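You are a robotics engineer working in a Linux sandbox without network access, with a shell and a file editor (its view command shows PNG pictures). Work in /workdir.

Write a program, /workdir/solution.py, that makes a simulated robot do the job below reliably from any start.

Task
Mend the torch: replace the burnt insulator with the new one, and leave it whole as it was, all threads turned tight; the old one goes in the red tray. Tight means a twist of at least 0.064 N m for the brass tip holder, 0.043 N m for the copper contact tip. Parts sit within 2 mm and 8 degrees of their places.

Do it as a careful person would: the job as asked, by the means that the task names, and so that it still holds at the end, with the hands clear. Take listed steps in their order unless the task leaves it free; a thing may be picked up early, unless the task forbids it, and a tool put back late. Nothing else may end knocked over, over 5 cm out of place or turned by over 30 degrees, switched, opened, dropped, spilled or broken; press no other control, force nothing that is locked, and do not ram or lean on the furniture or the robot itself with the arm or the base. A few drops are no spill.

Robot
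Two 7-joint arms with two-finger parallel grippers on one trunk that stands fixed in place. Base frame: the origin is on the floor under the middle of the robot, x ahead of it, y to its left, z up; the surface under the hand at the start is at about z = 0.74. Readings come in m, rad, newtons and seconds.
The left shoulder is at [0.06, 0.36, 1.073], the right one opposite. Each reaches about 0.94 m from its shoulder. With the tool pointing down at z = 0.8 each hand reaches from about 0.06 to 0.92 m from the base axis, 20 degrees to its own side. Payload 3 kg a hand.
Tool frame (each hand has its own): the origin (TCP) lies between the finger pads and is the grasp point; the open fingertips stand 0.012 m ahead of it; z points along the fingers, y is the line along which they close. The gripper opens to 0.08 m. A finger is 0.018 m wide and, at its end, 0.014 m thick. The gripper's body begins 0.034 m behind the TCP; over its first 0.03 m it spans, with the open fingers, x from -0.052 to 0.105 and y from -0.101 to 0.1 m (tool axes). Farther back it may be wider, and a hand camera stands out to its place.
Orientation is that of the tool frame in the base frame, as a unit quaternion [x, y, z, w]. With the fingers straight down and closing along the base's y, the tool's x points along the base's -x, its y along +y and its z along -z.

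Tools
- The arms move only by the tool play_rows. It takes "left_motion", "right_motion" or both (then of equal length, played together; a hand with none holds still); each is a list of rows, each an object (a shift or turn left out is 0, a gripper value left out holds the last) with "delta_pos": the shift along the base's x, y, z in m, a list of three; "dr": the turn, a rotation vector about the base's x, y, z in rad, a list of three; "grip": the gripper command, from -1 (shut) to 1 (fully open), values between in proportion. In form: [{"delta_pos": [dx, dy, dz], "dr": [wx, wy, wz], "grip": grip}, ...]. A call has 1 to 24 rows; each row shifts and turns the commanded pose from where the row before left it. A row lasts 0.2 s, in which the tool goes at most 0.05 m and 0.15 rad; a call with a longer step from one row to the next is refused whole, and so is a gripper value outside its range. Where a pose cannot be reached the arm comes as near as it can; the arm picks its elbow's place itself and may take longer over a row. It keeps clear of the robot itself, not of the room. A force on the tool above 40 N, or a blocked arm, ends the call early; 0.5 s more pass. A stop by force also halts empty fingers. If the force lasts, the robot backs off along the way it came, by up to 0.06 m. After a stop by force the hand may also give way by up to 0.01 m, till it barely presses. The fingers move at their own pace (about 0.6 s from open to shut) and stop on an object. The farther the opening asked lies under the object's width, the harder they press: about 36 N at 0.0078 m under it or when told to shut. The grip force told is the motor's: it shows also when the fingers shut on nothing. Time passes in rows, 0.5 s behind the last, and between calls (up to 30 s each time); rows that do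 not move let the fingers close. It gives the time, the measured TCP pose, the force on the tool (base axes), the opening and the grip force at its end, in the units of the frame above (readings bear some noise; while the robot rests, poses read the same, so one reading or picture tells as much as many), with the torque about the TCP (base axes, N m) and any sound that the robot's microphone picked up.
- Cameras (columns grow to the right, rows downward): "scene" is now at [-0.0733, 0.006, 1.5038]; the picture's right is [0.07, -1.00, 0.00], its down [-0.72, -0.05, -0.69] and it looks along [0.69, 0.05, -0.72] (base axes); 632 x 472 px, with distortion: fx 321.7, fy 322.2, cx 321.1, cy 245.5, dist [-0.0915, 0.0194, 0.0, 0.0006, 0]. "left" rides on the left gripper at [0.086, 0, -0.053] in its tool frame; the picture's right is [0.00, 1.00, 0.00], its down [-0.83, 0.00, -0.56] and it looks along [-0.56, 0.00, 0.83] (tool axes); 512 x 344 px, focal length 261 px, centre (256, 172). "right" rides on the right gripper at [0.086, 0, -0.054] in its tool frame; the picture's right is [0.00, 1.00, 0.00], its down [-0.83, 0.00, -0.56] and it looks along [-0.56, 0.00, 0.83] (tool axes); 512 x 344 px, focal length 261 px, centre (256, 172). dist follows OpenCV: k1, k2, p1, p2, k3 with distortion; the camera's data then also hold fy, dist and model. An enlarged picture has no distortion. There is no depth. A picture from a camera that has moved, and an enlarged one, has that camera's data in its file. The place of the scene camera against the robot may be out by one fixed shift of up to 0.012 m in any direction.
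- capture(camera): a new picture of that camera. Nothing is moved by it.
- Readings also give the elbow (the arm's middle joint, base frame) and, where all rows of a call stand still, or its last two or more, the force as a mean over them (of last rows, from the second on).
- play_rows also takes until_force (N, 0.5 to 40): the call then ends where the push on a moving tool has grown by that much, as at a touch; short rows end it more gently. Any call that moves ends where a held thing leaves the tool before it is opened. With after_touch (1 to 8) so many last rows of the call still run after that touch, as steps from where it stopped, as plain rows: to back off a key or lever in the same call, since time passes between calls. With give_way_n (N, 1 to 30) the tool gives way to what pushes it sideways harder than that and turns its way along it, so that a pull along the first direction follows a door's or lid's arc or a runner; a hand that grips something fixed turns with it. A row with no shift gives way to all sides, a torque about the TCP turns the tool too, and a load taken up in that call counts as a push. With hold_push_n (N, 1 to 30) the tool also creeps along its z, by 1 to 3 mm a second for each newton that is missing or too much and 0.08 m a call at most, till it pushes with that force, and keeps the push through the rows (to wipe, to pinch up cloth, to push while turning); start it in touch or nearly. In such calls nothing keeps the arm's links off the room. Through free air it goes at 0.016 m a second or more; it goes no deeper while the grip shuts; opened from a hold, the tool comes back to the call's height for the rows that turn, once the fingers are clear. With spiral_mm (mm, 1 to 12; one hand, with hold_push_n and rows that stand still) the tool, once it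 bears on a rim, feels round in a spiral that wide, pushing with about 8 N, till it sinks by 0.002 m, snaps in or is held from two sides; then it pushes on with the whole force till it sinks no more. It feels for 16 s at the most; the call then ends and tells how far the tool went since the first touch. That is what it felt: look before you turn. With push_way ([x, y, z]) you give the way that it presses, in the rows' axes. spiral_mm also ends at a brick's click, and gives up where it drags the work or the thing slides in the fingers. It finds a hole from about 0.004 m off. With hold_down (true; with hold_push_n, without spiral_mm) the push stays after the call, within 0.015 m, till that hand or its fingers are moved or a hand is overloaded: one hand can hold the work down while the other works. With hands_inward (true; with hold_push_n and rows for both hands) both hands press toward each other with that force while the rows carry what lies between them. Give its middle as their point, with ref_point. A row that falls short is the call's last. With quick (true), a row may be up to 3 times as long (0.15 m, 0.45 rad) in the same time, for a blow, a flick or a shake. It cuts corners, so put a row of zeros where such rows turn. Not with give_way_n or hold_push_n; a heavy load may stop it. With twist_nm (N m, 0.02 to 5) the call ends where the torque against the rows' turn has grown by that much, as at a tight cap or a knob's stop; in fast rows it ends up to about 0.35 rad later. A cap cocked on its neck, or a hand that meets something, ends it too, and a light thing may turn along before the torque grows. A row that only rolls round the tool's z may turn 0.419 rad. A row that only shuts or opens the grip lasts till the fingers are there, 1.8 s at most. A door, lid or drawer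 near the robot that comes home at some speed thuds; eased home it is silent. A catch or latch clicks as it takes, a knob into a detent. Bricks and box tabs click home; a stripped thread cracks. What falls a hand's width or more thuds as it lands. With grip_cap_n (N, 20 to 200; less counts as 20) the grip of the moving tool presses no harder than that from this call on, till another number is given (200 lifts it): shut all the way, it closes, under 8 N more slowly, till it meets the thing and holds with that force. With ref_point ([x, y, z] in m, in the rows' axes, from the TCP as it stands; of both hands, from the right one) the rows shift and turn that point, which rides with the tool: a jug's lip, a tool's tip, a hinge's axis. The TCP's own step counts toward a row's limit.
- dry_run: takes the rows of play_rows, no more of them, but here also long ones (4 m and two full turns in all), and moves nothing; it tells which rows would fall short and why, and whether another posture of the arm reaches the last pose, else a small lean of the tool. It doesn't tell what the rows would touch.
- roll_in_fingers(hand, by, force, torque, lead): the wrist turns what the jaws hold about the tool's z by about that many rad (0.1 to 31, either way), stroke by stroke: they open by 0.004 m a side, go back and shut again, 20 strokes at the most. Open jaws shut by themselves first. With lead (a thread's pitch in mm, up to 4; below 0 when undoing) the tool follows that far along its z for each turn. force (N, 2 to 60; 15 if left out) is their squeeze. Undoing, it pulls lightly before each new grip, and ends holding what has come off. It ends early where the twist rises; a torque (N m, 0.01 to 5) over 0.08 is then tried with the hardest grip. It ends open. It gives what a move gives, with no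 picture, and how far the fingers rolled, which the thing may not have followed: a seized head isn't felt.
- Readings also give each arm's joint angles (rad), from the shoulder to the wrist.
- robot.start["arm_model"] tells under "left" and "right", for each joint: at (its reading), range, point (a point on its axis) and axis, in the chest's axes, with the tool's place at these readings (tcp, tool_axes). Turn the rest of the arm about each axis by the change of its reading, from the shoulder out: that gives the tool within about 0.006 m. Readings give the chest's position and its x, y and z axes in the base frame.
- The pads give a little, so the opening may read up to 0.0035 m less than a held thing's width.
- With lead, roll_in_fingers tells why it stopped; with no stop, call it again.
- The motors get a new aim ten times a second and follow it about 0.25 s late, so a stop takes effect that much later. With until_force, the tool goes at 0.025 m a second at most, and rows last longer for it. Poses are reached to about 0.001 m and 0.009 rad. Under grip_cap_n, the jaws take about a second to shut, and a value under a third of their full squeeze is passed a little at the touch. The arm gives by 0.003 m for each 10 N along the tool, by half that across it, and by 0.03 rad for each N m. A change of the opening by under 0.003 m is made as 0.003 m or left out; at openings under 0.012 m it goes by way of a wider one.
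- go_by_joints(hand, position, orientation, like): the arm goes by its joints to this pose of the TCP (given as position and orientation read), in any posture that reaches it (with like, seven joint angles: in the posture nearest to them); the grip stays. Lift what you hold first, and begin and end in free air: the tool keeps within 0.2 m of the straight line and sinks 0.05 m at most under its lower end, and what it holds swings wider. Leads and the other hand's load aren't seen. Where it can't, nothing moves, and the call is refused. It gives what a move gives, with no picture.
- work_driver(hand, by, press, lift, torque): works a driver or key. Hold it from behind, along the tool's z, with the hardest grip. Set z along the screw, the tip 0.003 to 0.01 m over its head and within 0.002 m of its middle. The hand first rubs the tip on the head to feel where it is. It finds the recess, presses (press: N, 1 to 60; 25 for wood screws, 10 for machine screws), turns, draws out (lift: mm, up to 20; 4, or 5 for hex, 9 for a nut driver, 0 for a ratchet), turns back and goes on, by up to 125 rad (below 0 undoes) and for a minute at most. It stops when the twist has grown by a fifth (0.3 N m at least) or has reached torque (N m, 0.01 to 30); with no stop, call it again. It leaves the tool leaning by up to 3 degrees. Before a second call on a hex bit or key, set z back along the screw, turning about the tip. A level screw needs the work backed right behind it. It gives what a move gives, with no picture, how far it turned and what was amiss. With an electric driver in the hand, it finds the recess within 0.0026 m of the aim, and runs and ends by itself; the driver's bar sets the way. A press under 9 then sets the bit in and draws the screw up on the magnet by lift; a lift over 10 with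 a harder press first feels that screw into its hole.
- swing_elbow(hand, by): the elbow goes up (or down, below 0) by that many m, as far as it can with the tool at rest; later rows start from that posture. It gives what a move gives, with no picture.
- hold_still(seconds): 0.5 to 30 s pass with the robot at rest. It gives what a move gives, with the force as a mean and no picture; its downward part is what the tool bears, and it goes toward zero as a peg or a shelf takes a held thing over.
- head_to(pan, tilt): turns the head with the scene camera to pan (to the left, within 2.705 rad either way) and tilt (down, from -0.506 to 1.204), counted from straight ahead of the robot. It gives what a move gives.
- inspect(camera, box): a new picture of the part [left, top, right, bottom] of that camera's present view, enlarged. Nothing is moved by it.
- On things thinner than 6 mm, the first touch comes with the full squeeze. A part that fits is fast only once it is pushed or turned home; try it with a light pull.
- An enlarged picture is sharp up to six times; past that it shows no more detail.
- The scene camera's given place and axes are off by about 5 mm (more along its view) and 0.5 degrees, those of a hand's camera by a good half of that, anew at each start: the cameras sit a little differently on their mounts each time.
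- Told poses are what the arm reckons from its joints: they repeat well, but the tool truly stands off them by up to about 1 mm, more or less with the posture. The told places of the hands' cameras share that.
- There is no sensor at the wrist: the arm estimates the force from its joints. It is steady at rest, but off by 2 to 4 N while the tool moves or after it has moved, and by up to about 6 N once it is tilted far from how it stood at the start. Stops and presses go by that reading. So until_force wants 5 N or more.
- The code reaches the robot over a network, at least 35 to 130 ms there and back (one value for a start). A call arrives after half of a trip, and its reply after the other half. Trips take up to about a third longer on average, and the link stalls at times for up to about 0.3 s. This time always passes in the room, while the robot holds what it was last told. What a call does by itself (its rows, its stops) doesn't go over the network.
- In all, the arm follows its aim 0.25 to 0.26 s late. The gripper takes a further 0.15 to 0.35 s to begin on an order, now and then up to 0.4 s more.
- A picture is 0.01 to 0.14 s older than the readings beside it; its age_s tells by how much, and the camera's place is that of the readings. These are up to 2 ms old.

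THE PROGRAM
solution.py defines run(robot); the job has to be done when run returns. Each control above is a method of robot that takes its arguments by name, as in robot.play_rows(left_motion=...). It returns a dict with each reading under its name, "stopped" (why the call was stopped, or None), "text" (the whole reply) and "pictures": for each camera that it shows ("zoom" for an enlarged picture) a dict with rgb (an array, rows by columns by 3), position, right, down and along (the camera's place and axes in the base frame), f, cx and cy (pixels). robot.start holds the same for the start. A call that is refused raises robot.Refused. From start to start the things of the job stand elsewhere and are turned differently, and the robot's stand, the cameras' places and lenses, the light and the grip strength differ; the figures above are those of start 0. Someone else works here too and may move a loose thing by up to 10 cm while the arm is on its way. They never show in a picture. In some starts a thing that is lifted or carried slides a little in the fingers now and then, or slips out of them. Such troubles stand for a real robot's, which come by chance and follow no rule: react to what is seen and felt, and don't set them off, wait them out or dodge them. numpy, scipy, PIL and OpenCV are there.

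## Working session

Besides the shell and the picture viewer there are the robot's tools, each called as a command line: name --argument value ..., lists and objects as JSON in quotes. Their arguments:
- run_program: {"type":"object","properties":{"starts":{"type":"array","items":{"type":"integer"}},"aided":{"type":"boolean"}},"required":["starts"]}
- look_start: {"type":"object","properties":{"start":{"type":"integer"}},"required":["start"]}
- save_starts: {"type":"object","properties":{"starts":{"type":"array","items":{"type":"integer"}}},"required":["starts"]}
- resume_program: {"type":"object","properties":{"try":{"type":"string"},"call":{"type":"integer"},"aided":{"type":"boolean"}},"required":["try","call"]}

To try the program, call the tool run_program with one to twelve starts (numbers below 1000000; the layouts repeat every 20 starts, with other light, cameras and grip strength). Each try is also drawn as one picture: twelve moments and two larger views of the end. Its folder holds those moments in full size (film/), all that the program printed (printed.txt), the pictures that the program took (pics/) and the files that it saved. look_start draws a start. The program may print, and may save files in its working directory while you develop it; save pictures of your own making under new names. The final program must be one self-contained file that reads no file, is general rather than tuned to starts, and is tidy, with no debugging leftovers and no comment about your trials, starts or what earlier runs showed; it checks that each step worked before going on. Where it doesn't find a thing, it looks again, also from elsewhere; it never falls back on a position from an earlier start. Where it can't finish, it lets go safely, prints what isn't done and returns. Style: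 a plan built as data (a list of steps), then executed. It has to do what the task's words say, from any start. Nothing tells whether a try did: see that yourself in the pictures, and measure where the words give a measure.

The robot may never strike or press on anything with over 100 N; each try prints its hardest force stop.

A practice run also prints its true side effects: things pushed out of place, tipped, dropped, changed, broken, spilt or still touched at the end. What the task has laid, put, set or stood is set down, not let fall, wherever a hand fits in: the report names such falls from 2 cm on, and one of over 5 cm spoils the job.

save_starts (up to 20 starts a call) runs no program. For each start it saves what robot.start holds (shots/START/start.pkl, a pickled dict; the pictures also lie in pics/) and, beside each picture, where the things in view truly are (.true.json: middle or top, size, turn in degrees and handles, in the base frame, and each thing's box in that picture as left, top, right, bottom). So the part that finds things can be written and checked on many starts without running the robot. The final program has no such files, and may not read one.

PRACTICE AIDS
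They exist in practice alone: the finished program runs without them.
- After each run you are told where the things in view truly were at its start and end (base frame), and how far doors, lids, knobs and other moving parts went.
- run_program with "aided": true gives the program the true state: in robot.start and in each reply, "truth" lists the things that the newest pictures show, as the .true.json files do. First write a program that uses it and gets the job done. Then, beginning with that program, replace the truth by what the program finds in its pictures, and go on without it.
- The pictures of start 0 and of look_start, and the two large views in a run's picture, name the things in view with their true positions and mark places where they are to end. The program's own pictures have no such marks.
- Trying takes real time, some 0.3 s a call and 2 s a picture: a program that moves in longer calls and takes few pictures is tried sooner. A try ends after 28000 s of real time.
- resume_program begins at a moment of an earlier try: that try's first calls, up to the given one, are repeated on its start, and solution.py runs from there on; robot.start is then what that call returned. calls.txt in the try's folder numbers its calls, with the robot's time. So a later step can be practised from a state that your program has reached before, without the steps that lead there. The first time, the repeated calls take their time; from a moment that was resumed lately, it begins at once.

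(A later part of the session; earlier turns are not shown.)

```bash
cd /workdir; cat src/a_parts.py src/b_vision.py
```

```text
"""Mend a MIG torch: strip its head, swap the burnt insulator, build it up again.

The torch stands upright in a stand. Each hand first calibrates its camera on the
nozzle's mouth, which also gives the torch's axis as that arm reckons it. Parts are
then located by fitting the edges of their known shapes to enlarged pictures.
The job itself is the list PLAN at the end of the file. Units: m, rad, N.
"""

import math
from dataclasses import dataclass

import cv2
import numpy as np
from scipy.optimize import least_squares, minimize
from scipy.spatial.transform import Rotation

MM = 1e-3
DEG = math.pi / 180
UP = np.array([0.0, 0.0, 1.0])
AHEAD = np.array([1.0, 0.0, 0.0])
LEFT = np.array([0.0, 1.0, 0.0])
UPRIGHT = np.eye(3)

ROUGH_TABLE = 0.74      # height of the table top, until it has been measured
MOUTH = 0.204           # the nozzle's mouth over the table
STUD_TOP = 0.154        # the end of the threaded stud over the table
BLOCK_TOP = 0.012       # the wooden block that takes the contact tip
TIP_SHANK = 0.006       # how deep the tip stands in it
TRAY_FLOOR = 0.004
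TRAY_RIM = 0.025
THREAD_TURNS = 4.0      # both threads, from the first bite to the seat
TRAVEL = 0.265          # the TCP over the table on its way from place to place
FINGERTIP = 0.012       # how far the fingers stand out beyond the TCP


class Trouble(Exception):
    """A step cannot be finished."""


class Setback(Trouble):
    """A part or a hand is not where it was thought to be; the step has to be begun anew."""


# ---------------------------------------------------------------- the parts

@dataclass(frozen=True)
class Part:
    """A turned part. Shapes are lists of (height over the foot, radius) in mm."""
    name: str
    outside: tuple
    bore: tuple             # edges of the hole, as seen from the top
    seat: float             # its foot over the table when it sits on the torch
    grip: float             # the TCP over its foot when it is held
    width: float            # between the jaws
    tint: tuple             # log(red/green), log(blue/green), less those of the table
    hexagon: tuple = ()     # from, to, across flats
    pitch: float = 0.0
    droop: float = 0.0      # how far its top sinks when it lies on its side
    either_way_up: bool = False

    @property
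    def height(self):
        return self.outside[-1][0] * MM

    @property
    def radius(self):
        return max(r for _, r in self.outside) * MM


def sleeve(name, height, bore, seat, grip, tint):
    """One of the chamfered rings that slide onto the torch."""
    outside = ((0, 8.4), (0.6, 9), (height - 0.6, 9), (height, 8.4))
    hole = ((0.6, bore), (height - 0.6, bore), (height, bore + 0.6))
    return Part(name, outside, hole, seat, grip, 0.018, tint, either_way_up=True)


BURNT = sleeve("burnt insulator", 12, 4.35, 0.128, 0.014, (0.48, 0.06))
NEW = sleeve("new insulator", 12, 4.35, 0.128, 0.014, (-0.72, -0.45))
SPACER = sleeve("blue spacer ring", 8, 4.35, 0.140, 0.0135, (-0.52, 0.92))
DIFFUSER = sleeve("white gas diffuser", 20, 5.85, 0.158, 0.016, (0.24, 0.12))
HOLDER = Part("brass tip holder", ((0, 8), (10, 8), (10, 5.5), (29.1, 5.5), (30, 4.65)),
              ((30, 3.15),), 0.148, 0.0135, 0.0175, (0.55, -0.9),
              hexagon=(0, 10, 16), pitch=1.25 * MM, droop=7 * DEG)
TIP = Part("copper contact tip",
           ((0, 2.0), (0.7, 2.7), (6, 2.7), (6, 6), (18, 6), (18, 5.2), (24, 5.2), (30, 2.5)),
           ((30, 0.7),), 0.172, 0.0195, 0.0125, (0.95, -0.55),
           hexagon=(6, 18, 12), pitch=1.0 * MM)
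NOZZLE = Part("silver nozzle", ((0, 12.5), (72, 12.5), (94, 9.97)), ((94, 7.93),),
              0.110, 0.064, 0.025, (0.17, 0.03))

TINT_STAND = (-0.25, 0.85)
TINT_TRAY = (1.5, -0.05)
TINT_BLOCK = (0.5, -0.38)
TINT_SHADOW = (0.12, -0.17)


# ---------------------------------------------------------------- pictures

def unit(vector):
    return vector / np.linalg.norm(vector, axis=-1, keepdims=True)


def turned(axis, angle):
    return Rotation.from_rotvec(axis * angle).as_matrix()


def at_height(place, z):
    return np.array([place[0], place[1], z])


def apart(a, b):
    """Distance along the table."""
    return math.hypot(a[0] - b[0], a[1] - b[1])


def off_by(angle, period):
    """How far an angle is from the nearest multiple of period."""
    return (angle + period / 2) % period - period / 2


def heading_of(vector):
    return math.atan2(vector[1], vector[0])


def sample(image, pixels):
    """Values of an image at an (m, n, 2) array of pixels; zero outside it."""
    return cv2.remap(image, pixels.astype(np.float32), None, cv2.INTER_LINEAR)


class View:
    """A picture and its camera; mount is the camera's shift and turn off its told place."""

    def __init__(self, picture, mount=np.zeros(6)):
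        self.picture = picture
        told = np.column_stack([picture["right"], picture["down"], picture["along"]])
        self.eye = np.asarray(picture["position"]) + told @ mount[:3]
        self.axes = told @ Rotation.from_rotvec(mount[3:]).as_matrix()
        self.focal = np.array([picture["f"], picture.get("fy", picture["f"])])
        self.centre = np.array([picture["cx"], picture["cy"]]) - 0.5
        self.size = np.array(picture["rgb"].shape[1::-1])
        self.lens = picture.get("dist")
        self.gradients = {}

    def pixel(self, points):
        local = (points - self.eye) @ self.axes
        flat = local[..., :2] / np.maximum(local[..., 2:], 1e-3)
        if self.lens is not None:
            r2 = np.minimum((flat ** 2).sum(-1, keepdims=True), 4.0)
            flat = flat * (1 + self.lens[0] * r2 + self.lens[1] * r2 ** 2)
        return flat * self.focal + self.centre

    def shows(self, points):
        pixels = self.pixel(points)
        return ((pixels > 2) & (pixels < self.size - 3)).all(-1)

    def box_round(self, point, half_width):
        """The part of the picture that shows half_width on each side of a point."""
        half = self.focal[0] * half_width / max((point - self.eye) @ self.axes[:, 2], 0.01)
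        half = np.clip(half / self.size[0], 1 / 12, 1 / 2) * self.size
        middle = np.clip(self.pixel(point), half, self.size - half)
        return [int(round(value)) for value in (*(middle - half), *(middle + half))]

    def behind(self, points, z):
        """Where the lines of sight through some points meet the height z."""
        return self.eye + (points - self.eye) * (z - self.eye[2]) / (points[..., 2:] - self.eye[2])

    def tints(self):
        """Log colour ratios, which hardly change with the light."""
        light = np.log(cv2.GaussianBlur(self.picture["rgb"].astype(np.float32), (0, 0), 0.8) + 8)
        return np.dstack([light[..., 0] - light[..., 1], light[..., 2] - light[..., 1]])

    def table_tint(self):
        tints = self.tints()
        green = (tints < -0.06).all(-1)
        if green.sum() < 500:
            raise Trouble("the table is not in view")
        return np.median(tints[green], axis=0)

    def gradient(self, blur):
        if blur not in self.gradients:
            light = cv2.GaussianBlur(np.log(self.picture["rgb"].astype(np.float32) + 20), (0, 0), blur)
            dx, dy = (cv2.Sobel(light, -1, *way) * (0.31 * blur) for way in ((1, 0), (0, 1)))
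            self.gradients[blur] = np.dstack([(dx * dx).mean(2), (dx * dy).mean(2), (dy * dy).mean(2)])
        return self.gradients[blur]

    def edge_match(self, edges, shifts, blur):
        """For each shift, how well the picture's edges run along the given ones (up to 1)."""
        points, tangents = edges
        middle = points + shifts.mean(0)
        tx, ty = unit(self.pixel(middle + tangents * 1e-4) - self.pixel(middle) + 1e-9).T
        scores = []
        for first in range(0, len(shifts), 2000):
            pixels = self.pixel(points + shifts[first:first + 2000, None])
            xx, xy, yy = np.moveaxis(sample(self.gradient(blur), pixels), -1, 0)
            across = np.maximum(xx * ty * ty - 2 * xy * tx * ty + yy * tx * tx, 0)
            along = np.sqrt(np.maximum(xx + yy - across, 0))
            across = np.sqrt(across)
            scores.append(((across - along) / (across + 0.15)).mean(1))
        return np.concatenate(scores)


def circle(radius, height=0.0, count=48):
    """Points and tangents of a circle round the z axis."""
    angle = np.arange(count) * 2 * math.pi / count
    spoke = np.column_stack([np.cos(angle), np.sin(angle), np.zeros(count)])
    return spoke * radius + UP * height, np.cross(UP, spoke)


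def segment(start, end, spacing=0.9):
    count = max(1, round(np.linalg.norm(end - start) / spacing))
    share = (np.arange(count)[:, None] + 0.5) / count
    return start + share * (end - start), np.tile(unit(end - start), (count, 1))


def joined(edges):
    return tuple(np.vstack(column) for column in zip(*edges))


def round_edges(part, eye):
    """Rims and outlines of a part's round faces, in mm in its own frame."""
    flats = part.hexagon[2] / 2 if part.hexagon else None
    edges = [circle(r, h, max(12, round(r * 6))) for h, r in part.outside + part.bore if r != flats]
    for (h0, r0), (h1, r1) in zip(part.outside, part.outside[1:]):
        if h1 - h0 < 2 or r0 == flats:
            continue
        cosine = (r0 + (r1 - r0) / (h1 - h0) * (eye[2] - h0)) / max(math.hypot(*eye[:2]), 1e-6)
        for side in (-1, 1) if abs(cosine) < 1 else ():
            angle = math.atan2(eye[1], eye[0]) + side * math.acos(cosine)
            spoke = np.array([math.cos(angle), math.sin(angle), 0])
            edges.append(segment(spoke * r0 + UP * h0, spoke * r1 + UP * h1, max(0.9, (h1 - h0) / 30)))
    return edges


def hexagon_edges(part, spin):
    """Edges of a part's hexagon with a corner at the angle spin, in mm in its own frame."""
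    low, high, flats = part.hexagon
    corners = [turned(UP, spin + k * 60 * DEG) @ AHEAD * flats / math.sqrt(3) for k in range(7)]
    edges = []
    for a, b in zip(corners, corners[1:]):
        edges += [segment(a + UP * h, b + UP * h) for h in (low, high)]
        edges.append(segment(a + UP * low, a + UP * high))
    return edges


def outline(part, foot, attitude, eye, spin=None):
    """The edges of a part that can be seen from eye; its hexagon too, if spin is given."""
    eye = attitude.T @ (eye - foot) / MM
    edges = round_edges(part, eye) + ([] if spin is None else hexagon_edges(part, spin))
    points, tangents = joined(edges)
    steps = np.geomspace(0.3, 100, 50)[:, None]
    ray = points[:, None] + unit(eye - points)[:, None] * steps
    radius, height = np.hypot(ray[..., 0], ray[..., 1]), ray[..., 2]
    heights, radii = zip(*part.outside)
    solid = radius < np.interp(height, heights, radii, left=0, right=0) - 0.05
    solid &= radius > np.interp(height, *zip(*part.bore)) + 0.05
    seen = ~solid.any(1)
    return foot + points[seen] @ attitude.T * MM, tangents[seen] @ attitude.T


def best_shift(view, edges, ways, reach, tries=3):
    """The shift, up to reach along each of ways, that lays edges best on the picture.

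    Returns the shift and the match. A way along the line of sight may be longer than a unit.
    """
    ways = np.array(ways)
    pixel = np.linalg.norm(edges[0].mean(0) - view.eye) / view.focal[0]
    ticks = [np.linspace(-r, r, 2 * math.ceil(r / (2.5 * pixel)) + 1) for r in np.broadcast_to(reach, len(ways))]
    grid = np.stack(np.meshgrid(*ticks), -1).reshape(-1, len(ways))
    scores = view.edge_match(edges, grid @ ways, 2.5)
    results = []
    for _ in range(tries):
        seed = grid[scores.argmax()]
        scores[np.linalg.norm(grid - seed, axis=1) < 4 * pixel] = -1
        simplex = np.vstack([np.zeros(len(ways)), 1.5 * np.eye(len(ways))])
        best = minimize(lambda x: -view.edge_match(edges, (seed + x * pixel)[None] @ ways, 1.5)[0], simplex[0],
                        method="Nelder-Mead", options={"initial_simplex": simplex, "xatol": 0.05})
        results.append((-best.fun, (seed + best.x * pixel) @ ways))
    match, shift = max(results, key=lambda result: result[0])
    return shift, match


def fit_part(view, part, foot, ways, reach, attitude=UPRIGHT):
    """Where a part's foot is, within reach of a guess, and how well its edges match there."""
    match = 0.0
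    for near in (reach, np.minimum(reach, 0.3 * MM)):
        points, tangents = outline(part, foot, attitude, view.eye)
        shown = view.shows(points)
        if shown.sum() < 20:
            return foot, 0.0
        shift, match = best_shift(view, (points[shown], tangents[shown]), ways, near)
        foot = foot + shift
    return foot, match


def fit_lying(view, part, middle, reach, heading, spread):
    """The foot and attitude of a part on its side with its top near a heading, and the match."""
    step = 6 * DEG if part is not NOZZLE else 4 * DEG
    for _ in range(2):
        fits = []
        for angle in heading + np.arange(-spread, spread + step / 2, step):
            attitude = turned(UP, angle) @ turned(LEFT, 90 * DEG + part.droop)
            foot = middle - attitude[:, 2] * part.height / 2
            points, tangents = outline(part, foot, attitude, view.eye, 30 * DEG if part.hexagon else None)
            broadside = abs(tangents @ unit(middle - view.eye)) < 0.7
            shift, match = best_shift(view, (points[broadside], tangents[broadside]), (AHEAD, LEFT), reach, tries=1)
            fits.append((match, angle, middle + shift, foot + shift, attitude))
        match, heading, middle, foot, attitude = max(fits, key=lambda fit: fit[0])
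        reach, spread, step = 0.002, step, step / 4
    return foot, attitude, match


def crossing(sightings):
    """Where some (eye, point) lines of sight meet. Bearings count far more than elevations."""
    normal, right = np.zeros((3, 3)), np.zeros(3)
    for eye, point in sightings:
        level = unit(np.cross(point - eye, UP))
        steep = unit(np.cross(level, point - eye))
        weights = np.outer(level, level) + 0.02 * np.outer(steep, steep)
        normal, right = normal + weights, right + weights @ point
    return np.linalg.solve(normal, right)


def fit_spin(view, part, foot):
    """The angle (0 to 60 degrees) at which an upright part's hexagon has a corner."""
    spins = np.arange(60) * DEG
    matches = [view.edge_match(outline(part, foot, UPRIGHT, view.eye, spin), np.zeros((1, 3)), 2.5)[0]
               for spin in spins]
    return spins[np.argmax(matches)]


def fit_circles(view, centre, radii, ways, reach):
    """Where the middle of some level, concentric circles is, and how well they match."""
    points, tangents = joined([circle(radius) for radius in radii])
    shift, match = best_shift(view, (centre + points, tangents), ways, reach)
    return centre + shift, match


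def tint_of(view, part, foot, attitude=UPRIGHT):
    """The colour on the side of a part that faces the camera."""
    heights = np.linspace(0.2, 0.8, 7) * part.height / MM
    rings = [circle(np.interp(h, *zip(*part.outside)) * MM, h * MM, 24) for h in heights]
    points, tangents = joined(rings)
    points, normals = foot + points @ attitude.T, np.cross(tangents, UP) @ attitude.T
    facing = (normals * unit(view.eye - points)).sum(1)
    chosen = points[facing > 0.6 * facing.max()]
    return np.median(sample(view.tints(), view.pixel(chosen)[None])[0], axis=0)


def body_points(part, foot, attitude=UPRIGHT, margin=0.0):
    return foot + np.vstack([circle(r * MM + margin, h * MM + math.copysign(margin, h - 1), 16)[0]
                             for h, r in part.outside]) @ attitude.T


def hull_of(pixels, shape):
    """A mask of the convex patch round some (column, row) pixels."""
    return cv2.fillConvexPoly(np.zeros(shape, np.uint8), cv2.convexHull(pixels.astype(np.int32)), 1) > 0


def stands_out(view, part, foot, attitude, table_tint):
    """Tells whether a part's colour ends at its outline, as it does not on a larger thing of that colour."""
    tints = view.tints() - table_tint
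    inner, outer = (hull_of(view.pixel(body_points(part, foot, attitude, margin)), tints.shape[:2])
                    for margin in (0.002, 0.004))
    alike = np.linalg.norm(tints[outer & ~inner] - part.tint, axis=1) < 0.4 * np.linalg.norm(part.tint)
    return alike.sum() <= 0.1 * alike.size
```

```bash
cd /workdir; cat src/c_arm.py src/d_bench.py
```

```text
# ---------------------------------------------------------------- the arms

FINGERS_DOWN = np.diag([-1.0, 1.0, -1.0])
LENS_PLACE = np.array([0.086, 0.0, -0.0535])
LENS_AXES = np.array([[0.0, -0.8264, -0.563], [1.0, 0.0, 0.0], [0.0, -0.563, 0.8264]])
STILL = {"delta_pos": [0.0, 0.0, 0.0]}
REST_POSTURE = [0.0, -0.9, 0.0, 2.65, 0.0, 1.37, 0.0]


def attitude_of(yaw, tilt=0.0):
    """The tool's axes. At yaw 0 its camera looks ahead; a tilt above 0 raises the camera."""
    return turned(UP, yaw) @ FINGERS_DOWN @ turned(LEFT, tilt)


def finger_depth(tilt):
    """How far the lowest corner of a finger is under the TCP."""
    return FINGERTIP * math.cos(tilt) + 0.009 * abs(math.sin(tilt))


class Head:
    """The scene camera."""

    def __init__(self, robot):
        self.robot = robot
        self.view = View(robot.start["pictures"]["scene"])

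    def look(self, point=None, half_width=0.03):
        """A picture, enlarged round a point if one is given."""
        if point is None:
            self.view = View(self.robot.capture(camera="scene")["pictures"]["scene"])
            return self.view
        box = self.view.box_round(point, half_width)
        return View(self.robot.inspect(camera="scene", box=box)["pictures"]["zoom"])


class Arm:
    """One arm with its hand camera. It keeps account of the pose that it was told to take."""

    def __init__(self, robot, side, readings):
        self.robot, self.side, self.readings = robot, side, readings
        self.sign = 1 if side == "left" else -1
        self.shoulder = np.array([0.06, 0.36 * self.sign, 1.073])
        self.home = np.array([0.33, 0.48 * self.sign, 1.13])
        self.aim, self.aim_axes = self.position, self.attitude
        self.yaw = off_by(heading_of(self.aim_axes[:, 1]) - 90 * DEG, 2 * math.pi)
        self.tilt = 0.0
        self.lens = robot.start["pictures"][side]
        self.tint = None                # the table's colour in this camera
        self.mount = np.zeros(6)
        self.lens_place, self.lens_axes = LENS_PLACE, LENS_AXES
        self.axis = None                # where the torch's axis meets the table
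        self.held = None
        self.snapped = False
        self.offset = None              # the held part's foot in the tool frame
        self.apparent = None            # where that foot seemed to be in the picture when it was gripped
        self.lean = 0.0                 # the tilt at which the held part is upright

    @property
    def position(self):
        return np.array(self.readings[self.side + "_position"])

    @property
    def attitude(self):
        return Rotation.from_quat(self.readings[self.side + "_orientation"]).as_matrix()

    @property
    def force(self):
        return np.array(self.readings[self.side + "_contact_force"])

    @property
    def opening(self):
        return self.readings[self.side + "_opening"]

    @property
    def foot(self):
        """Where the foot of the held part is."""
        return self.position + self.attitude @ self.offset

    @property
    def twisted(self):
        """Tells whether the shoulder has wound itself up toward the ends of its joints."""
        angles = self.readings[self.side + "_joint angles"]
        return max(abs(angles[0]), abs(angles[2])) > 1.5

    def can_take(self, place, yaw, tilt):
        """Tells whether a pose is within reach. A strongly tilted hand has to lean away from the shoulder."""
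        low, high = self.yaw_range(place)
        wrist = place - 0.2 * attitude_of(yaw, tilt)[:, 2]
        aside = off_by(heading_of(wrist - place) - heading_of(place - self.shoulder), 2 * math.pi)
        if abs(tilt) > 26 * DEG and abs(aside) > 95 * DEG:
            return False
        return low < yaw < high and 0.25 < apart(wrist, self.shoulder) < 0.77

    def nearest_to(self, place):
        """The nearest place from which the upright hand can overlook another."""
        spoke = at_height(place - self.shoulder, 0)
        place = place - unit(spoke) * max(np.linalg.norm(spoke) - 0.74, 0.0)
        return place + AHEAD * max(0.34 - place[0], 0.0)

    def place_over(self, spot, yaw, tilt):
        """Where the TCP is when the held part is over a spot and it, or a finger, comes down on it."""
        axes = attitude_of(yaw, tilt)
        points = body_points(self.held, axes @ self.offset, attitude_of(yaw, tilt - self.lean) @ FINGERS_DOWN)
        return spot - at_height(points.mean(0), min(points[:, 2].min(), -finger_depth(tilt) - 0.001))

    def yaw_range(self, place):
        """The yaws that the last joint allows over a place."""
        bearing = heading_of(place - self.shoulder)
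        return sorted(self.sign * limit + 0.5 * bearing for limit in (-200 * DEG, 65 * DEG))

    def play(self, rows, **options):
        """Plays rows; returns why they were cut short, or None."""
        stopped = None
        for first in range(0, len(rows), 24):
            reply = self.robot.play_rows(**{self.side + "_motion": rows[first:first + 24]}, **options)
            self.readings.update(reply)
            self.snapped |= "heard: snap" in reply["text"]
            stopped = reply["stopped"]
            if stopped:
                break
        return stopped

    def check_hold(self, stopped=None):
        """Raises Setback if the held part has left the jaws."""
        if self.held and stopped:
            self.play([STILL] * 2)
        if self.held and abs(self.opening - self.held.width) > 0.004:
            part, self.held = self.held, None
            self.aim, self.aim_axes = self.position, self.attitude
            raise Setback(f"the {part.name} has left the {self.side} hand")

    def move(self, place, yaw=None, tilt=None, step=0.04, rest=0, **options):
        """Commands a straight move; returns why it was cut short, or None."""
        yaw, tilt = self.yaw if yaw is None else yaw, self.tilt if tilt is None else tilt
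        start, shift = self.aim, place - self.aim
        swing = abs(yaw - self.yaw) + abs(tilt - self.tilt)
        count = max(1, math.ceil(np.linalg.norm(shift) / step - 0.01), math.ceil(swing / 0.13))
        rows, axes = [], self.aim_axes
        for share in np.arange(1, count + 1) / count:
            goal = attitude_of(self.yaw + share * (yaw - self.yaw), self.tilt + share * (tilt - self.tilt))
            turn = Rotation.from_matrix(goal @ axes.T).as_rotvec()
            turn *= min(1.0, 0.148 / max(np.linalg.norm(turn), 1e-9))
            rows.append({"delta_pos": (shift / count).tolist(), "dr": turn.tolist()})
            axes = Rotation.from_rotvec(turn).as_matrix() @ axes
        stopped = self.play(rows + [STILL] * rest, **options)
        self.aim, self.aim_axes = np.array(place), axes
        if stopped and swing:
            self.take_stock(yaw)
        elif stopped:
            way = unit(shift + 1e-12)
            self.aim = start + way * ((self.position - start) @ way)
        else:
            self.yaw, self.tilt = yaw, tilt
        self.check_hold(stopped)
        return stopped

    def take_stock(self, yaw):
        """Takes the measured pose for the commanded one, on the way to a yaw."""
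        self.aim, self.aim_axes = self.position, self.attitude
        middle = (self.yaw + yaw) / 2
        self.yaw = middle + off_by(heading_of(self.aim_axes[:, 1]) - 90 * DEG - middle, 2 * math.pi)
        self.tilt = math.atan2(self.aim_axes[2, 0], -self.aim_axes[2, 2])

    def go(self, place, yaw=None, tilt=None, step=0.04, within=0.0012):
        """Moves through free air and makes sure of having arrived."""
        for attempt in range(5):
            stopped = self.move(place, yaw, tilt, step, rest=1)
            if stopped:
                raise Trouble(f"the {self.side} arm was stopped: {stopped}")
            off = self.position - self.aim
            skew = Rotation.from_matrix(self.attitude @ self.aim_axes.T).as_rotvec()
            far = np.linalg.norm(off) > 0.0012 or np.linalg.norm(skew) > 0.012
            # Small errors are mostly the joints' friction, so only a share of them is believed.
            share = 1.0 if far else 0.35
            self.aim = self.aim + share * off
            self.aim_axes = Rotation.from_rotvec(share * skew).as_matrix() @ self.aim_axes
            if not far and (np.linalg.norm(off) < within or attempt > 1):
                return
        self.take_stock(self.yaw)
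        raise Setback(f"the {self.side} arm does not reach {np.round(place, 3)}")

    def rise(self, z):
        if self.aim[2] < z - 0.002 and self.move(at_height(self.aim, z), step=0.03, rest=1):
            raise Trouble(f"the {self.side} hand is caught on something")

    def park(self):
        """Takes the hand to its side of the robot, and there unwinds the shoulder if need be."""
        if apart(self.aim, self.home) > 0.01:
            self.rise(ROUGH_TABLE + TRAVEL + 0.04)
            self.move(self.home, 0.0, 0.0, rest=1)
        if self.twisted:
            self.readings.update(self.robot.go_by_joints(
                hand=self.side, position=self.home.tolist(), orientation=[0, 1, 0, 0], like=REST_POSTURE))
            self.take_stock(0.0)
        if np.linalg.norm(self.position - self.home) > 0.005:
            self.go(self.home, 0.0, 0.0)

    def feel_down(self, place, force=5.0, step=0.0015):
        """Lowers the tool toward a place until something bears it; returns the height reached."""
        reached = math.inf
        # A stop may be mere noise in the force, so it counts only once it comes twice.
        while self.move(place, step=step, until_force=force) and self.position[2] < reached - 0.0007:
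            reached = self.position[2]
        return self.position[2]

    def line_up(self, foot, within):
        """Brings the held part's foot to a place from above, anew until the joints' friction lets it hit."""
        aim = foot - self.attitude @ self.offset
        for attempt in range(12):
            rows = [{"delta_pos": (aim + UP * 0.004 - self.aim).tolist()}] + [{"delta_pos": [0, 0, -0.002]}] * 2
            stopped = self.play(rows + [STILL])
            self.aim = aim
            self.check_hold(stopped)
            if apart(self.foot, foot) < within * (1 + attempt / 12):
                return
            aim = aim - at_height(self.foot - foot, 0) * 0.7

    def roll(self, angle):
        """Turns about the upright tool's axis, anticlockwise from above, following a held part's thread."""
        climb = self.held.pitch * angle / (2 * math.pi) if self.held else 0.0
        count = max(1, math.ceil(abs(angle) / 0.35))
        stopped = self.play([{"delta_pos": [0, 0, climb / count], "dr": [0, 0, angle / count]}] * count)
        self.check_hold(stopped)
        if stopped:
            self.take_stock(self.yaw + angle)
            raise Trouble(f"the {self.side} wrist was stopped: {stopped}")
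        self.aim, self.aim_axes = self.aim + UP * climb, turned(UP, angle) @ self.aim_axes
        self.yaw += angle

    def open(self, width):
        """Opens the jaws to a width; by way of a wider one if they stick."""
        for wanted in (width, 0.06, width, 0.08, width):
            self.play([{"grip": wanted / 0.04 - 1}])
            if abs(self.opening - width) < 0.0035:
                self.held = None
                return
        raise Trouble(f"the {self.side} hand does not open")

    def shut_on(self, part, foot, apparent=None, lean=0.0):
        self.lean = lean
        self.offset = self.attitude.T @ (foot - self.position)
        self.apparent = self.offset if apparent is None else self.attitude.T @ (apparent - self.position)
        self.play([{"grip": -1.0}])
        self.play([STILL])
        self.held = part
        self.check_hold()

    def look(self, point=None, half_width=0.03):
        """A picture from the hand, enlarged round a point if one is given."""
        if point is None:
            return View(self.robot.capture(camera=self.side)["pictures"][self.side], self.mount)
        axes = self.attitude @ self.lens_axes
        camera = dict(self.lens, position=self.position + self.attitude @ self.lens_place,
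                      right=axes[:, 0], down=axes[:, 1], along=axes[:, 2])
        box = View(camera, self.mount).box_round(point, half_width)
        return View(self.robot.inspect(camera=self.side, box=box)["pictures"]["zoom"], self.mount)

    def off_tint(self, view, part, foot, attitude=UPRIGHT):
        """How far the colour at a place in one of this camera's pictures is from that of a part."""
        return np.linalg.norm(tint_of(view, part, foot, attitude) - self.tint - part.tint)

    def pose_in(self, view):
        """The tool's place and axes when a picture was taken."""
        told = View(view.picture)
        axes = told.axes @ self.lens_axes.T
        return told.eye - axes @ self.lens_place, axes

    def calibrate(self, mouth):
        """Finds how the camera sits on the hand by viewing the nozzle's mouth from all round."""
        sightings, lenses = [], []
        guess = np.r_[np.zeros(6), mouth]

        def misfit(x):
            errors = [x[:3] / 0.003, x[3:6] / 0.005, (x[6:] - mouth) / 0.02]
            for picture, seen in sightings:
                view = View(picture, x[:6])
                errors.append(((x[6:] - view.eye) @ view.axes - seen) @ sight_weights(seen))
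            return np.concatenate(errors)

        for back, yaw, tilt in CALIBRATION_POSES:
            yaw, tilt = -self.sign * yaw * DEG, tilt * DEG
            self.go(guess[6:] - attitude_of(yaw, tilt)[:, 2] * back, yaw, tilt)
            view = self.look(guess[6:], 0.03 if sightings else 0.06)
            ways = (view.axes[:, 0], view.axes[:, 1], 8 * unit(guess[6:] - view.eye))
            reach = (0.025, 0.01, 0.008, 0.005)[min(len(sightings), 3)]
            found, match = fit_circles(view, guess[6:], MOUTH_RADII, ways, (reach, reach, 0.0012))
            if match < 0.35:
                continue
            told = View(view.picture)
            sightings.append((view.picture, (found - view.eye) @ view.axes))
            lenses.append(self.attitude.T @ np.column_stack([told.eye - self.position, told.axes]))
            guess = least_squares(misfit, guess, x_scale=MM, loss="soft_l1", f_scale=2.0).x
            self.mount = guess[:6]
        if len(sightings) < len(CALIBRATION_POSES) - 2 or np.median(abs(misfit(guess)[9:])) > 2.5:
            raise Trouble(f"the {self.side} camera does not get a steady view of the nozzle")
        lens = np.median(lenses, axis=0)
        self.lens_place, self.lens_axes = lens[:, 0], Rotation.from_matrix(lens[:, 1:]).as_matrix()
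        self.axis = guess[6:] - UP * MOUTH
        self.go(guess[6:] + UP * 0.08, 0.0, 0.0)


def sight_weights(seen):
    """Weights for an error in a sighting, which is much surer across the line of sight than along it."""
    along = np.outer(unit(seen), unit(seen))
    return along / (0.8 * MM) + (np.eye(3) - along) / (0.12 * MM)


MOUTH_RADII = (NOZZLE.outside[-1][1] * MM, NOZZLE.bore[0][1] * MM)
CALIBRATION_POSES = (       # the TCP's distance from the mouth; yaw and tilt in degrees
    (0.13, 0, 0), (0.05, 0, 0), (0.04, 90, 0), (0.08, 180, 0), (0.03, 180, 25), (0.025, 180, 0),
    (0.0, 180, 0), (0.0, 90, 0), (0.0, 0, 0), (0.03, 0, -20), (0.03, -45, 0))


# ---------------------------------------------------------------- the bench

CELL = 0.002
CORNER = np.array([0.15, -0.6])
GRID = np.stack(np.meshgrid(*(CORNER[k] + CELL * np.arange(n) for k, n in enumerate((425, 700))),
                            indexing="ij"), -1)

# The torch's body as a chain of balls: along its heading, to the left, top, radius.
TORCH_BODY = ((0.0, 0.0, 0.112, 0.013), (0.025, 0.0, 0.092, 0.016), (0.06, 0.0, 0.087, 0.020),
              (0.125, 0.0, 0.040, 0.020), (0.16, -0.015, 0.025, 0.012), (0.175, -0.115, 0.025, 0.012))

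# The hand as boxes in the tool frame: x from, x to, half width in y, z from, z to.
HAND_BOXES = ((-0.024, 0.024, 0.102, -0.11, -0.034), (-0.053, -0.024, 0.05, -0.085, -0.040),
              (0.024, 0.082, 0.03, -0.10, -0.042), (0.082, 0.108, 0.03, -0.10, -0.056),
              (-0.048, 0.048, 0.048, -0.29, -0.10))


def cell_of(places):
    index = np.round((np.asarray(places)[..., :2] - CORNER) / CELL).astype(int)
    index = np.clip(index, 0, np.array(GRID.shape[:2]) - 1)
    return index[..., 0], index[..., 1]


def disc(place, radius):
    return np.linalg.norm(GRID - place[:2], axis=-1) < radius


def round_kernel(radius):
    size = 2 * round(radius / CELL) + 1
    return cv2.getStructuringElement(cv2.MORPH_ELLIPSE, (size, size))


def opened(mask, radius):
    return cv2.morphologyEx(mask.astype(np.uint8), cv2.MORPH_OPEN, round_kernel(radius)) > 0


def grown(mask, radius):
    return cv2.dilate(mask.astype(np.uint8), round_kernel(radius)) > 0


def depth_in(mask):
    """For each cell, how far it lies inside a mask."""
    return cv2.distanceTransform(mask.astype(np.uint8), cv2.DIST_L2, 5) * CELL


def blobs(mask):
    """The patches of a mask as (area, middle, own mask), the largest first."""
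    count, labels, stats, middles = cv2.connectedComponentsWithStats(mask.astype(np.uint8))
    order = sorted(range(1, count), key=lambda k: -stats[k, cv2.CC_STAT_AREA])[:40]
    return [(stats[k, cv2.CC_STAT_AREA] * CELL ** 2, CORNER + middles[k][::-1] * CELL, labels == k) for k in order]


def box_points(x0, x1, y0, y1, z0, z1, spacing=0.006):
    ticks = [np.linspace(a, b, math.ceil((b - a) / spacing) + 1) for a, b in ((x0, x1), (y0, y1), (z0, z1))]
    points = np.stack(np.meshgrid(*ticks), -1).reshape(-1, 3)
    return points[(np.isin(points[:, 0], (x0, x1)) | np.isin(points[:, 1], (y0, y1)) | (points[:, 2] == z1))]


HAND_POINTS = np.vstack([box_points(x0, x1, -y, y, z0, z1, 0.009) for x0, x1, y, z0, z1 in HAND_BOXES])


def finger_points(opening):
    finger = np.vstack([box_points(-0.009, 0.009, opening / 2, opening / 2 + 0.014, -0.01, FINGERTIP, 0.004),
                        box_points(-0.014, 0.014, opening / 2, opening / 2 + 0.03, -0.034, -0.012)])
    return np.vstack([finger, finger * [1, -1, 1]])


class TopView:
    """A picture laid flat on the plane at height z, in colours counted from the table's."""

    def __init__(self, view, z, table_tint, hand=None):
        self.view, self.z = view, z
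        points = np.dstack([GRID, np.full(GRID.shape[:2], z)])
        pixels = view.pixel(points)
        self.tints = sample(view.tints() - table_tint, pixels)
        self.shown = view.shows(points)
        if hand is not None:
            self.shown &= sample(hand, pixels) == 0

    def tinted(self, tint, within):
        return self.shown & (np.linalg.norm(self.tints - tint, axis=-1) < within)

    def bare(self):
        return self.tinted((0, 0), 0.16) | self.tinted(TINT_SHADOW, 0.1)

    def clutter(self):
        return self.shown & ~self.bare()

    def cover(self, points):
        """The cells that a convex thing with these points hides."""
        return hull_of(np.column_stack(cell_of(self.view.behind(points, self.z))[::-1]), GRID.shape[:2])


def finger_mask(arm, view):
    """The pixels that the hand's own fingers, and what they hold, may hide."""
    place, axes = arm.pose_in(view)
    inner = 0.0 if arm.held else arm.opening / 2
    section = ((inner, 0.017), (arm.opening / 2 + 0.018, 0.017), (inner, -0.04), (0.09, -0.04))
    bodies = [np.array([(x, side * y, z) for x in (-0.016, 0.016) for y, z in section]) for side in (1, -1)]
    if arm.held:
        bodies.append(body_points(arm.held, arm.offset, attitude_of(0.0, arm.lean).T))
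    mask = np.uint8(255) * np.any([hull_of(view.pixel(place + body @ axes.T), view.size[::-1]) for body in bodies], 0)
    return cv2.dilate(mask, np.ones((15, 15), np.uint8)) if arm.held else mask


class Bench:
    """What stands on the table and how high, for choosing where the hands and parts may go."""

    def __init__(self, axis, heading):
        self.axis, self.heading = axis, heading
        self.level = axis[2]
        self.stack = [BURNT, SPACER, HOLDER, DIFFUSER, TIP, NOZZLE]     # what is on the torch
        self.places = {}            # part: its foot and attitude, for the parts on the table
        self.clutter = np.ones(GRID.shape[:2], bool)
        self.seen, self.tray, self.walls, self.block = np.zeros((4, *GRID.shape[:2]), bool)
        self.fixtures = self.seen.copy()                                # what stood there before the job began

    def top_of_torch(self, without=None):
        """The height of the torch over the table, with all that is on it but for one part."""
        return max([STUD_TOP] + [part.seat + part.height for part in self.stack if part is not without])

    def torch_balls(self):
        """The torch and its stand as (place, radius, top) of many balls."""
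        balls = [(self.axis, NOZZLE.radius, self.top_of_torch())]
        for a, b in zip(TORCH_BODY, TORCH_BODY[1:]):
            for along, left, top, radius in np.linspace(a, b, 10):
                balls.append((self.axis + turned(UP, self.heading) @ [along, left, 0], radius, top))
        return balls

    def parts_in(self, top):
        """The cells of a top view that the parts with known places hide."""
        hidden = np.zeros(GRID.shape[:2], bool)
        for part, place in self.places.items():
            hidden |= top.cover(body_points(part, *place, margin=0.005))
        return hidden

    def update(self, top):
        """Takes in a top view, and strikes from it what the torch hides."""
        for place, radius, height in self.torch_balls():
            top.shown &= ~top.cover(place + np.vstack([circle(radius + 0.004, h, 12)[0] for h in (0, height)]))
        clutter = top.clutter() & (self.block | ~self.parts_in(top))
        self.clutter[top.shown] = opened(clutter, CELL)[top.shown]
        self.seen |= top.shown
        self.tray[top.shown] = False
        for area, _, red in blobs(opened(top.tinted(TINT_TRAY, 0.5), 0.004))[:1]:
            if area > 0.0015:
                self.tray |= hull_of(np.argwhere(red)[:, ::-1], red.shape)
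        beyond = GRID[..., 0] > self.axis[0] + 0.1
        self.walls = opened(self.clutter & ~grown(self.tray, 0.01), 0.04) & beyond

    def heights(self, without=None):
        """The height of everything over the table, but for one part."""
        heights = np.where(self.clutter, TRAY_RIM + 0.002, 0.0).astype(np.float32)
        heights[depth_in(self.tray) > 0.014] = 0.0
        heights[self.clutter & grown(self.block, 0.016)] = BLOCK_TOP - 0.001
        heights += np.minimum(depth_in(self.walls) * 3, 0.3)
        for ball in self.torch_balls():
            self.stamp(heights, *ball)
        for part, (foot, _) in self.places.items():
            if part is not without:
                self.stamp(heights, foot, part.radius, foot[2] - self.level + part.height)
        return heights

    @staticmethod
    def stamp(heights, place, radius, top):
        mask = np.zeros(heights.shape, np.uint8)
        cv2.circle(mask, tuple(int(k) for k in cell_of(place)[::-1]), math.ceil(radius / CELL), 1, -1)
        np.maximum(heights, mask * np.float32(top), out=heights)

    def clearances(self, poses, opening, without=None):
        """For each (arm, place, yaw, tilt), the room round a hand that comes down to it.

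        It is a little below 0 where only the fingers may brush something, and -1 where the hand cannot go.
        """
        heights = self.heights(without)
        margins = (0.0, 0.002, 0.004, 0.008, 0.014, 0.022)
        maps = [cv2.dilate(heights, round_kernel(margin)) for margin in margins]
        tool = np.vstack([HAND_POINTS, finger_points(opening)])
        forearm = box_points(0, 0.15, -0.08, 0.08, 0, 0, 0.01)

        def room(arm, place, yaw, tilt):
            axes = attitude_of(yaw, tilt)
            wrist = forearm @ turned(UP, heading_of(arm.shoulder - place)).T - 0.145 * axes[:, 2]
            points = place + np.vstack([wrist, tool @ axes.T])
            over, cells = points[:, 2] - arm.axis[2], cell_of(points)
            touching = over <= heights[cells]
            if touching[:len(wrist) + len(HAND_POINTS)].any():
                return -1.0
            free = [margin for margin, tops in zip(margins, maps) if (over > tops[cells]).all()]
            return max(free, default=-0.004 - 0.0001 * touching.sum())

        return np.array([room(arm, *pose) if arm.can_take(*pose) else -1.0 for arm, *pose in poses])

    def in_tray(self, place):
        return depth_in(self.tray)[cell_of(place)] > 0.006

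    def floor_at(self, place):
        """The height over the table of what a part at a place rests on."""
        return BLOCK_TOP if self.block[cell_of(place)] else TRAY_FLOOR * self.in_tray(place)

    def suspects(self, part, top, last):
        """Patches of a top view that may be a part, first those of its colour and near where it last was."""
        odd = top.clutter() & ~top.tinted(TINT_TRAY, 0.5) & ~self.parts_in(top)
        odd &= grown(opened(top.bare() | self.tray, 0.012), 0.05) & ~grown(self.walls, 0.01)
        odd &= ~grown(self.fixtures, CELL) | (depth_in(self.block) > 0.004) & ~top.tinted(TINT_BLOCK, 0.25)
        odd &= ~grown(self.tray, 0.006) | (depth_in(self.tray) > 0.004)
        tinted = top.tinted(part.tint, 0.15 + 0.3 * np.linalg.norm(part.tint))
        size = 2 * part.radius * (part.height + part.radius)
        ranked = []
        for doubt, mask in ((0.0, odd & tinted), (1.0, odd)):
            for area, middle, _ in blobs(opened(mask, CELL)):
                if 0.12 * size < area < 3 * size and apart(middle, self.axis) < 0.7:
                    ranked.append((doubt + abs(math.log(area / size)) + apart(middle, last) / 0.15, *middle))
        return [at_height(suspect[1:], top.z) for suspect in sorted(ranked)[:6]]

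    def free_spots(self, part, arm, wanted):
        """Places where an arm can set a part down and take it again, the handiest first."""
        heights = self.heights(part)
        room, from_tall = depth_in((heights == 0) & ~self.tray), depth_in(heights < 0.045)
        good = (room > 0.045) & (from_tall > 0.13) & disc(arm.shoulder, 0.74) & ~disc(arm.shoulder, 0.3)
        if part is NOZZLE and not arm.lean:
            for place in (self.axis, *GRID[self.block][::20], *(foot for foot, _ in self.places.values())):
                good &= ~disc(place, 0.15)
        cost = np.linalg.norm(GRID - wanted[:2], axis=-1) + 3 * np.maximum(part.grip + 0.012 - room, 0)
        spots = []
        while good.any() and len(spots) < (80 if arm.lean else 1):
            spots.append(at_height(GRID[good][cost[good].argmin()], arm.axis[2]))
            good &= ~disc(spots[-1], 0.025)
        if not spots:
            raise Trouble(f"there is no room to set the {part.name} down")
        return spots
```

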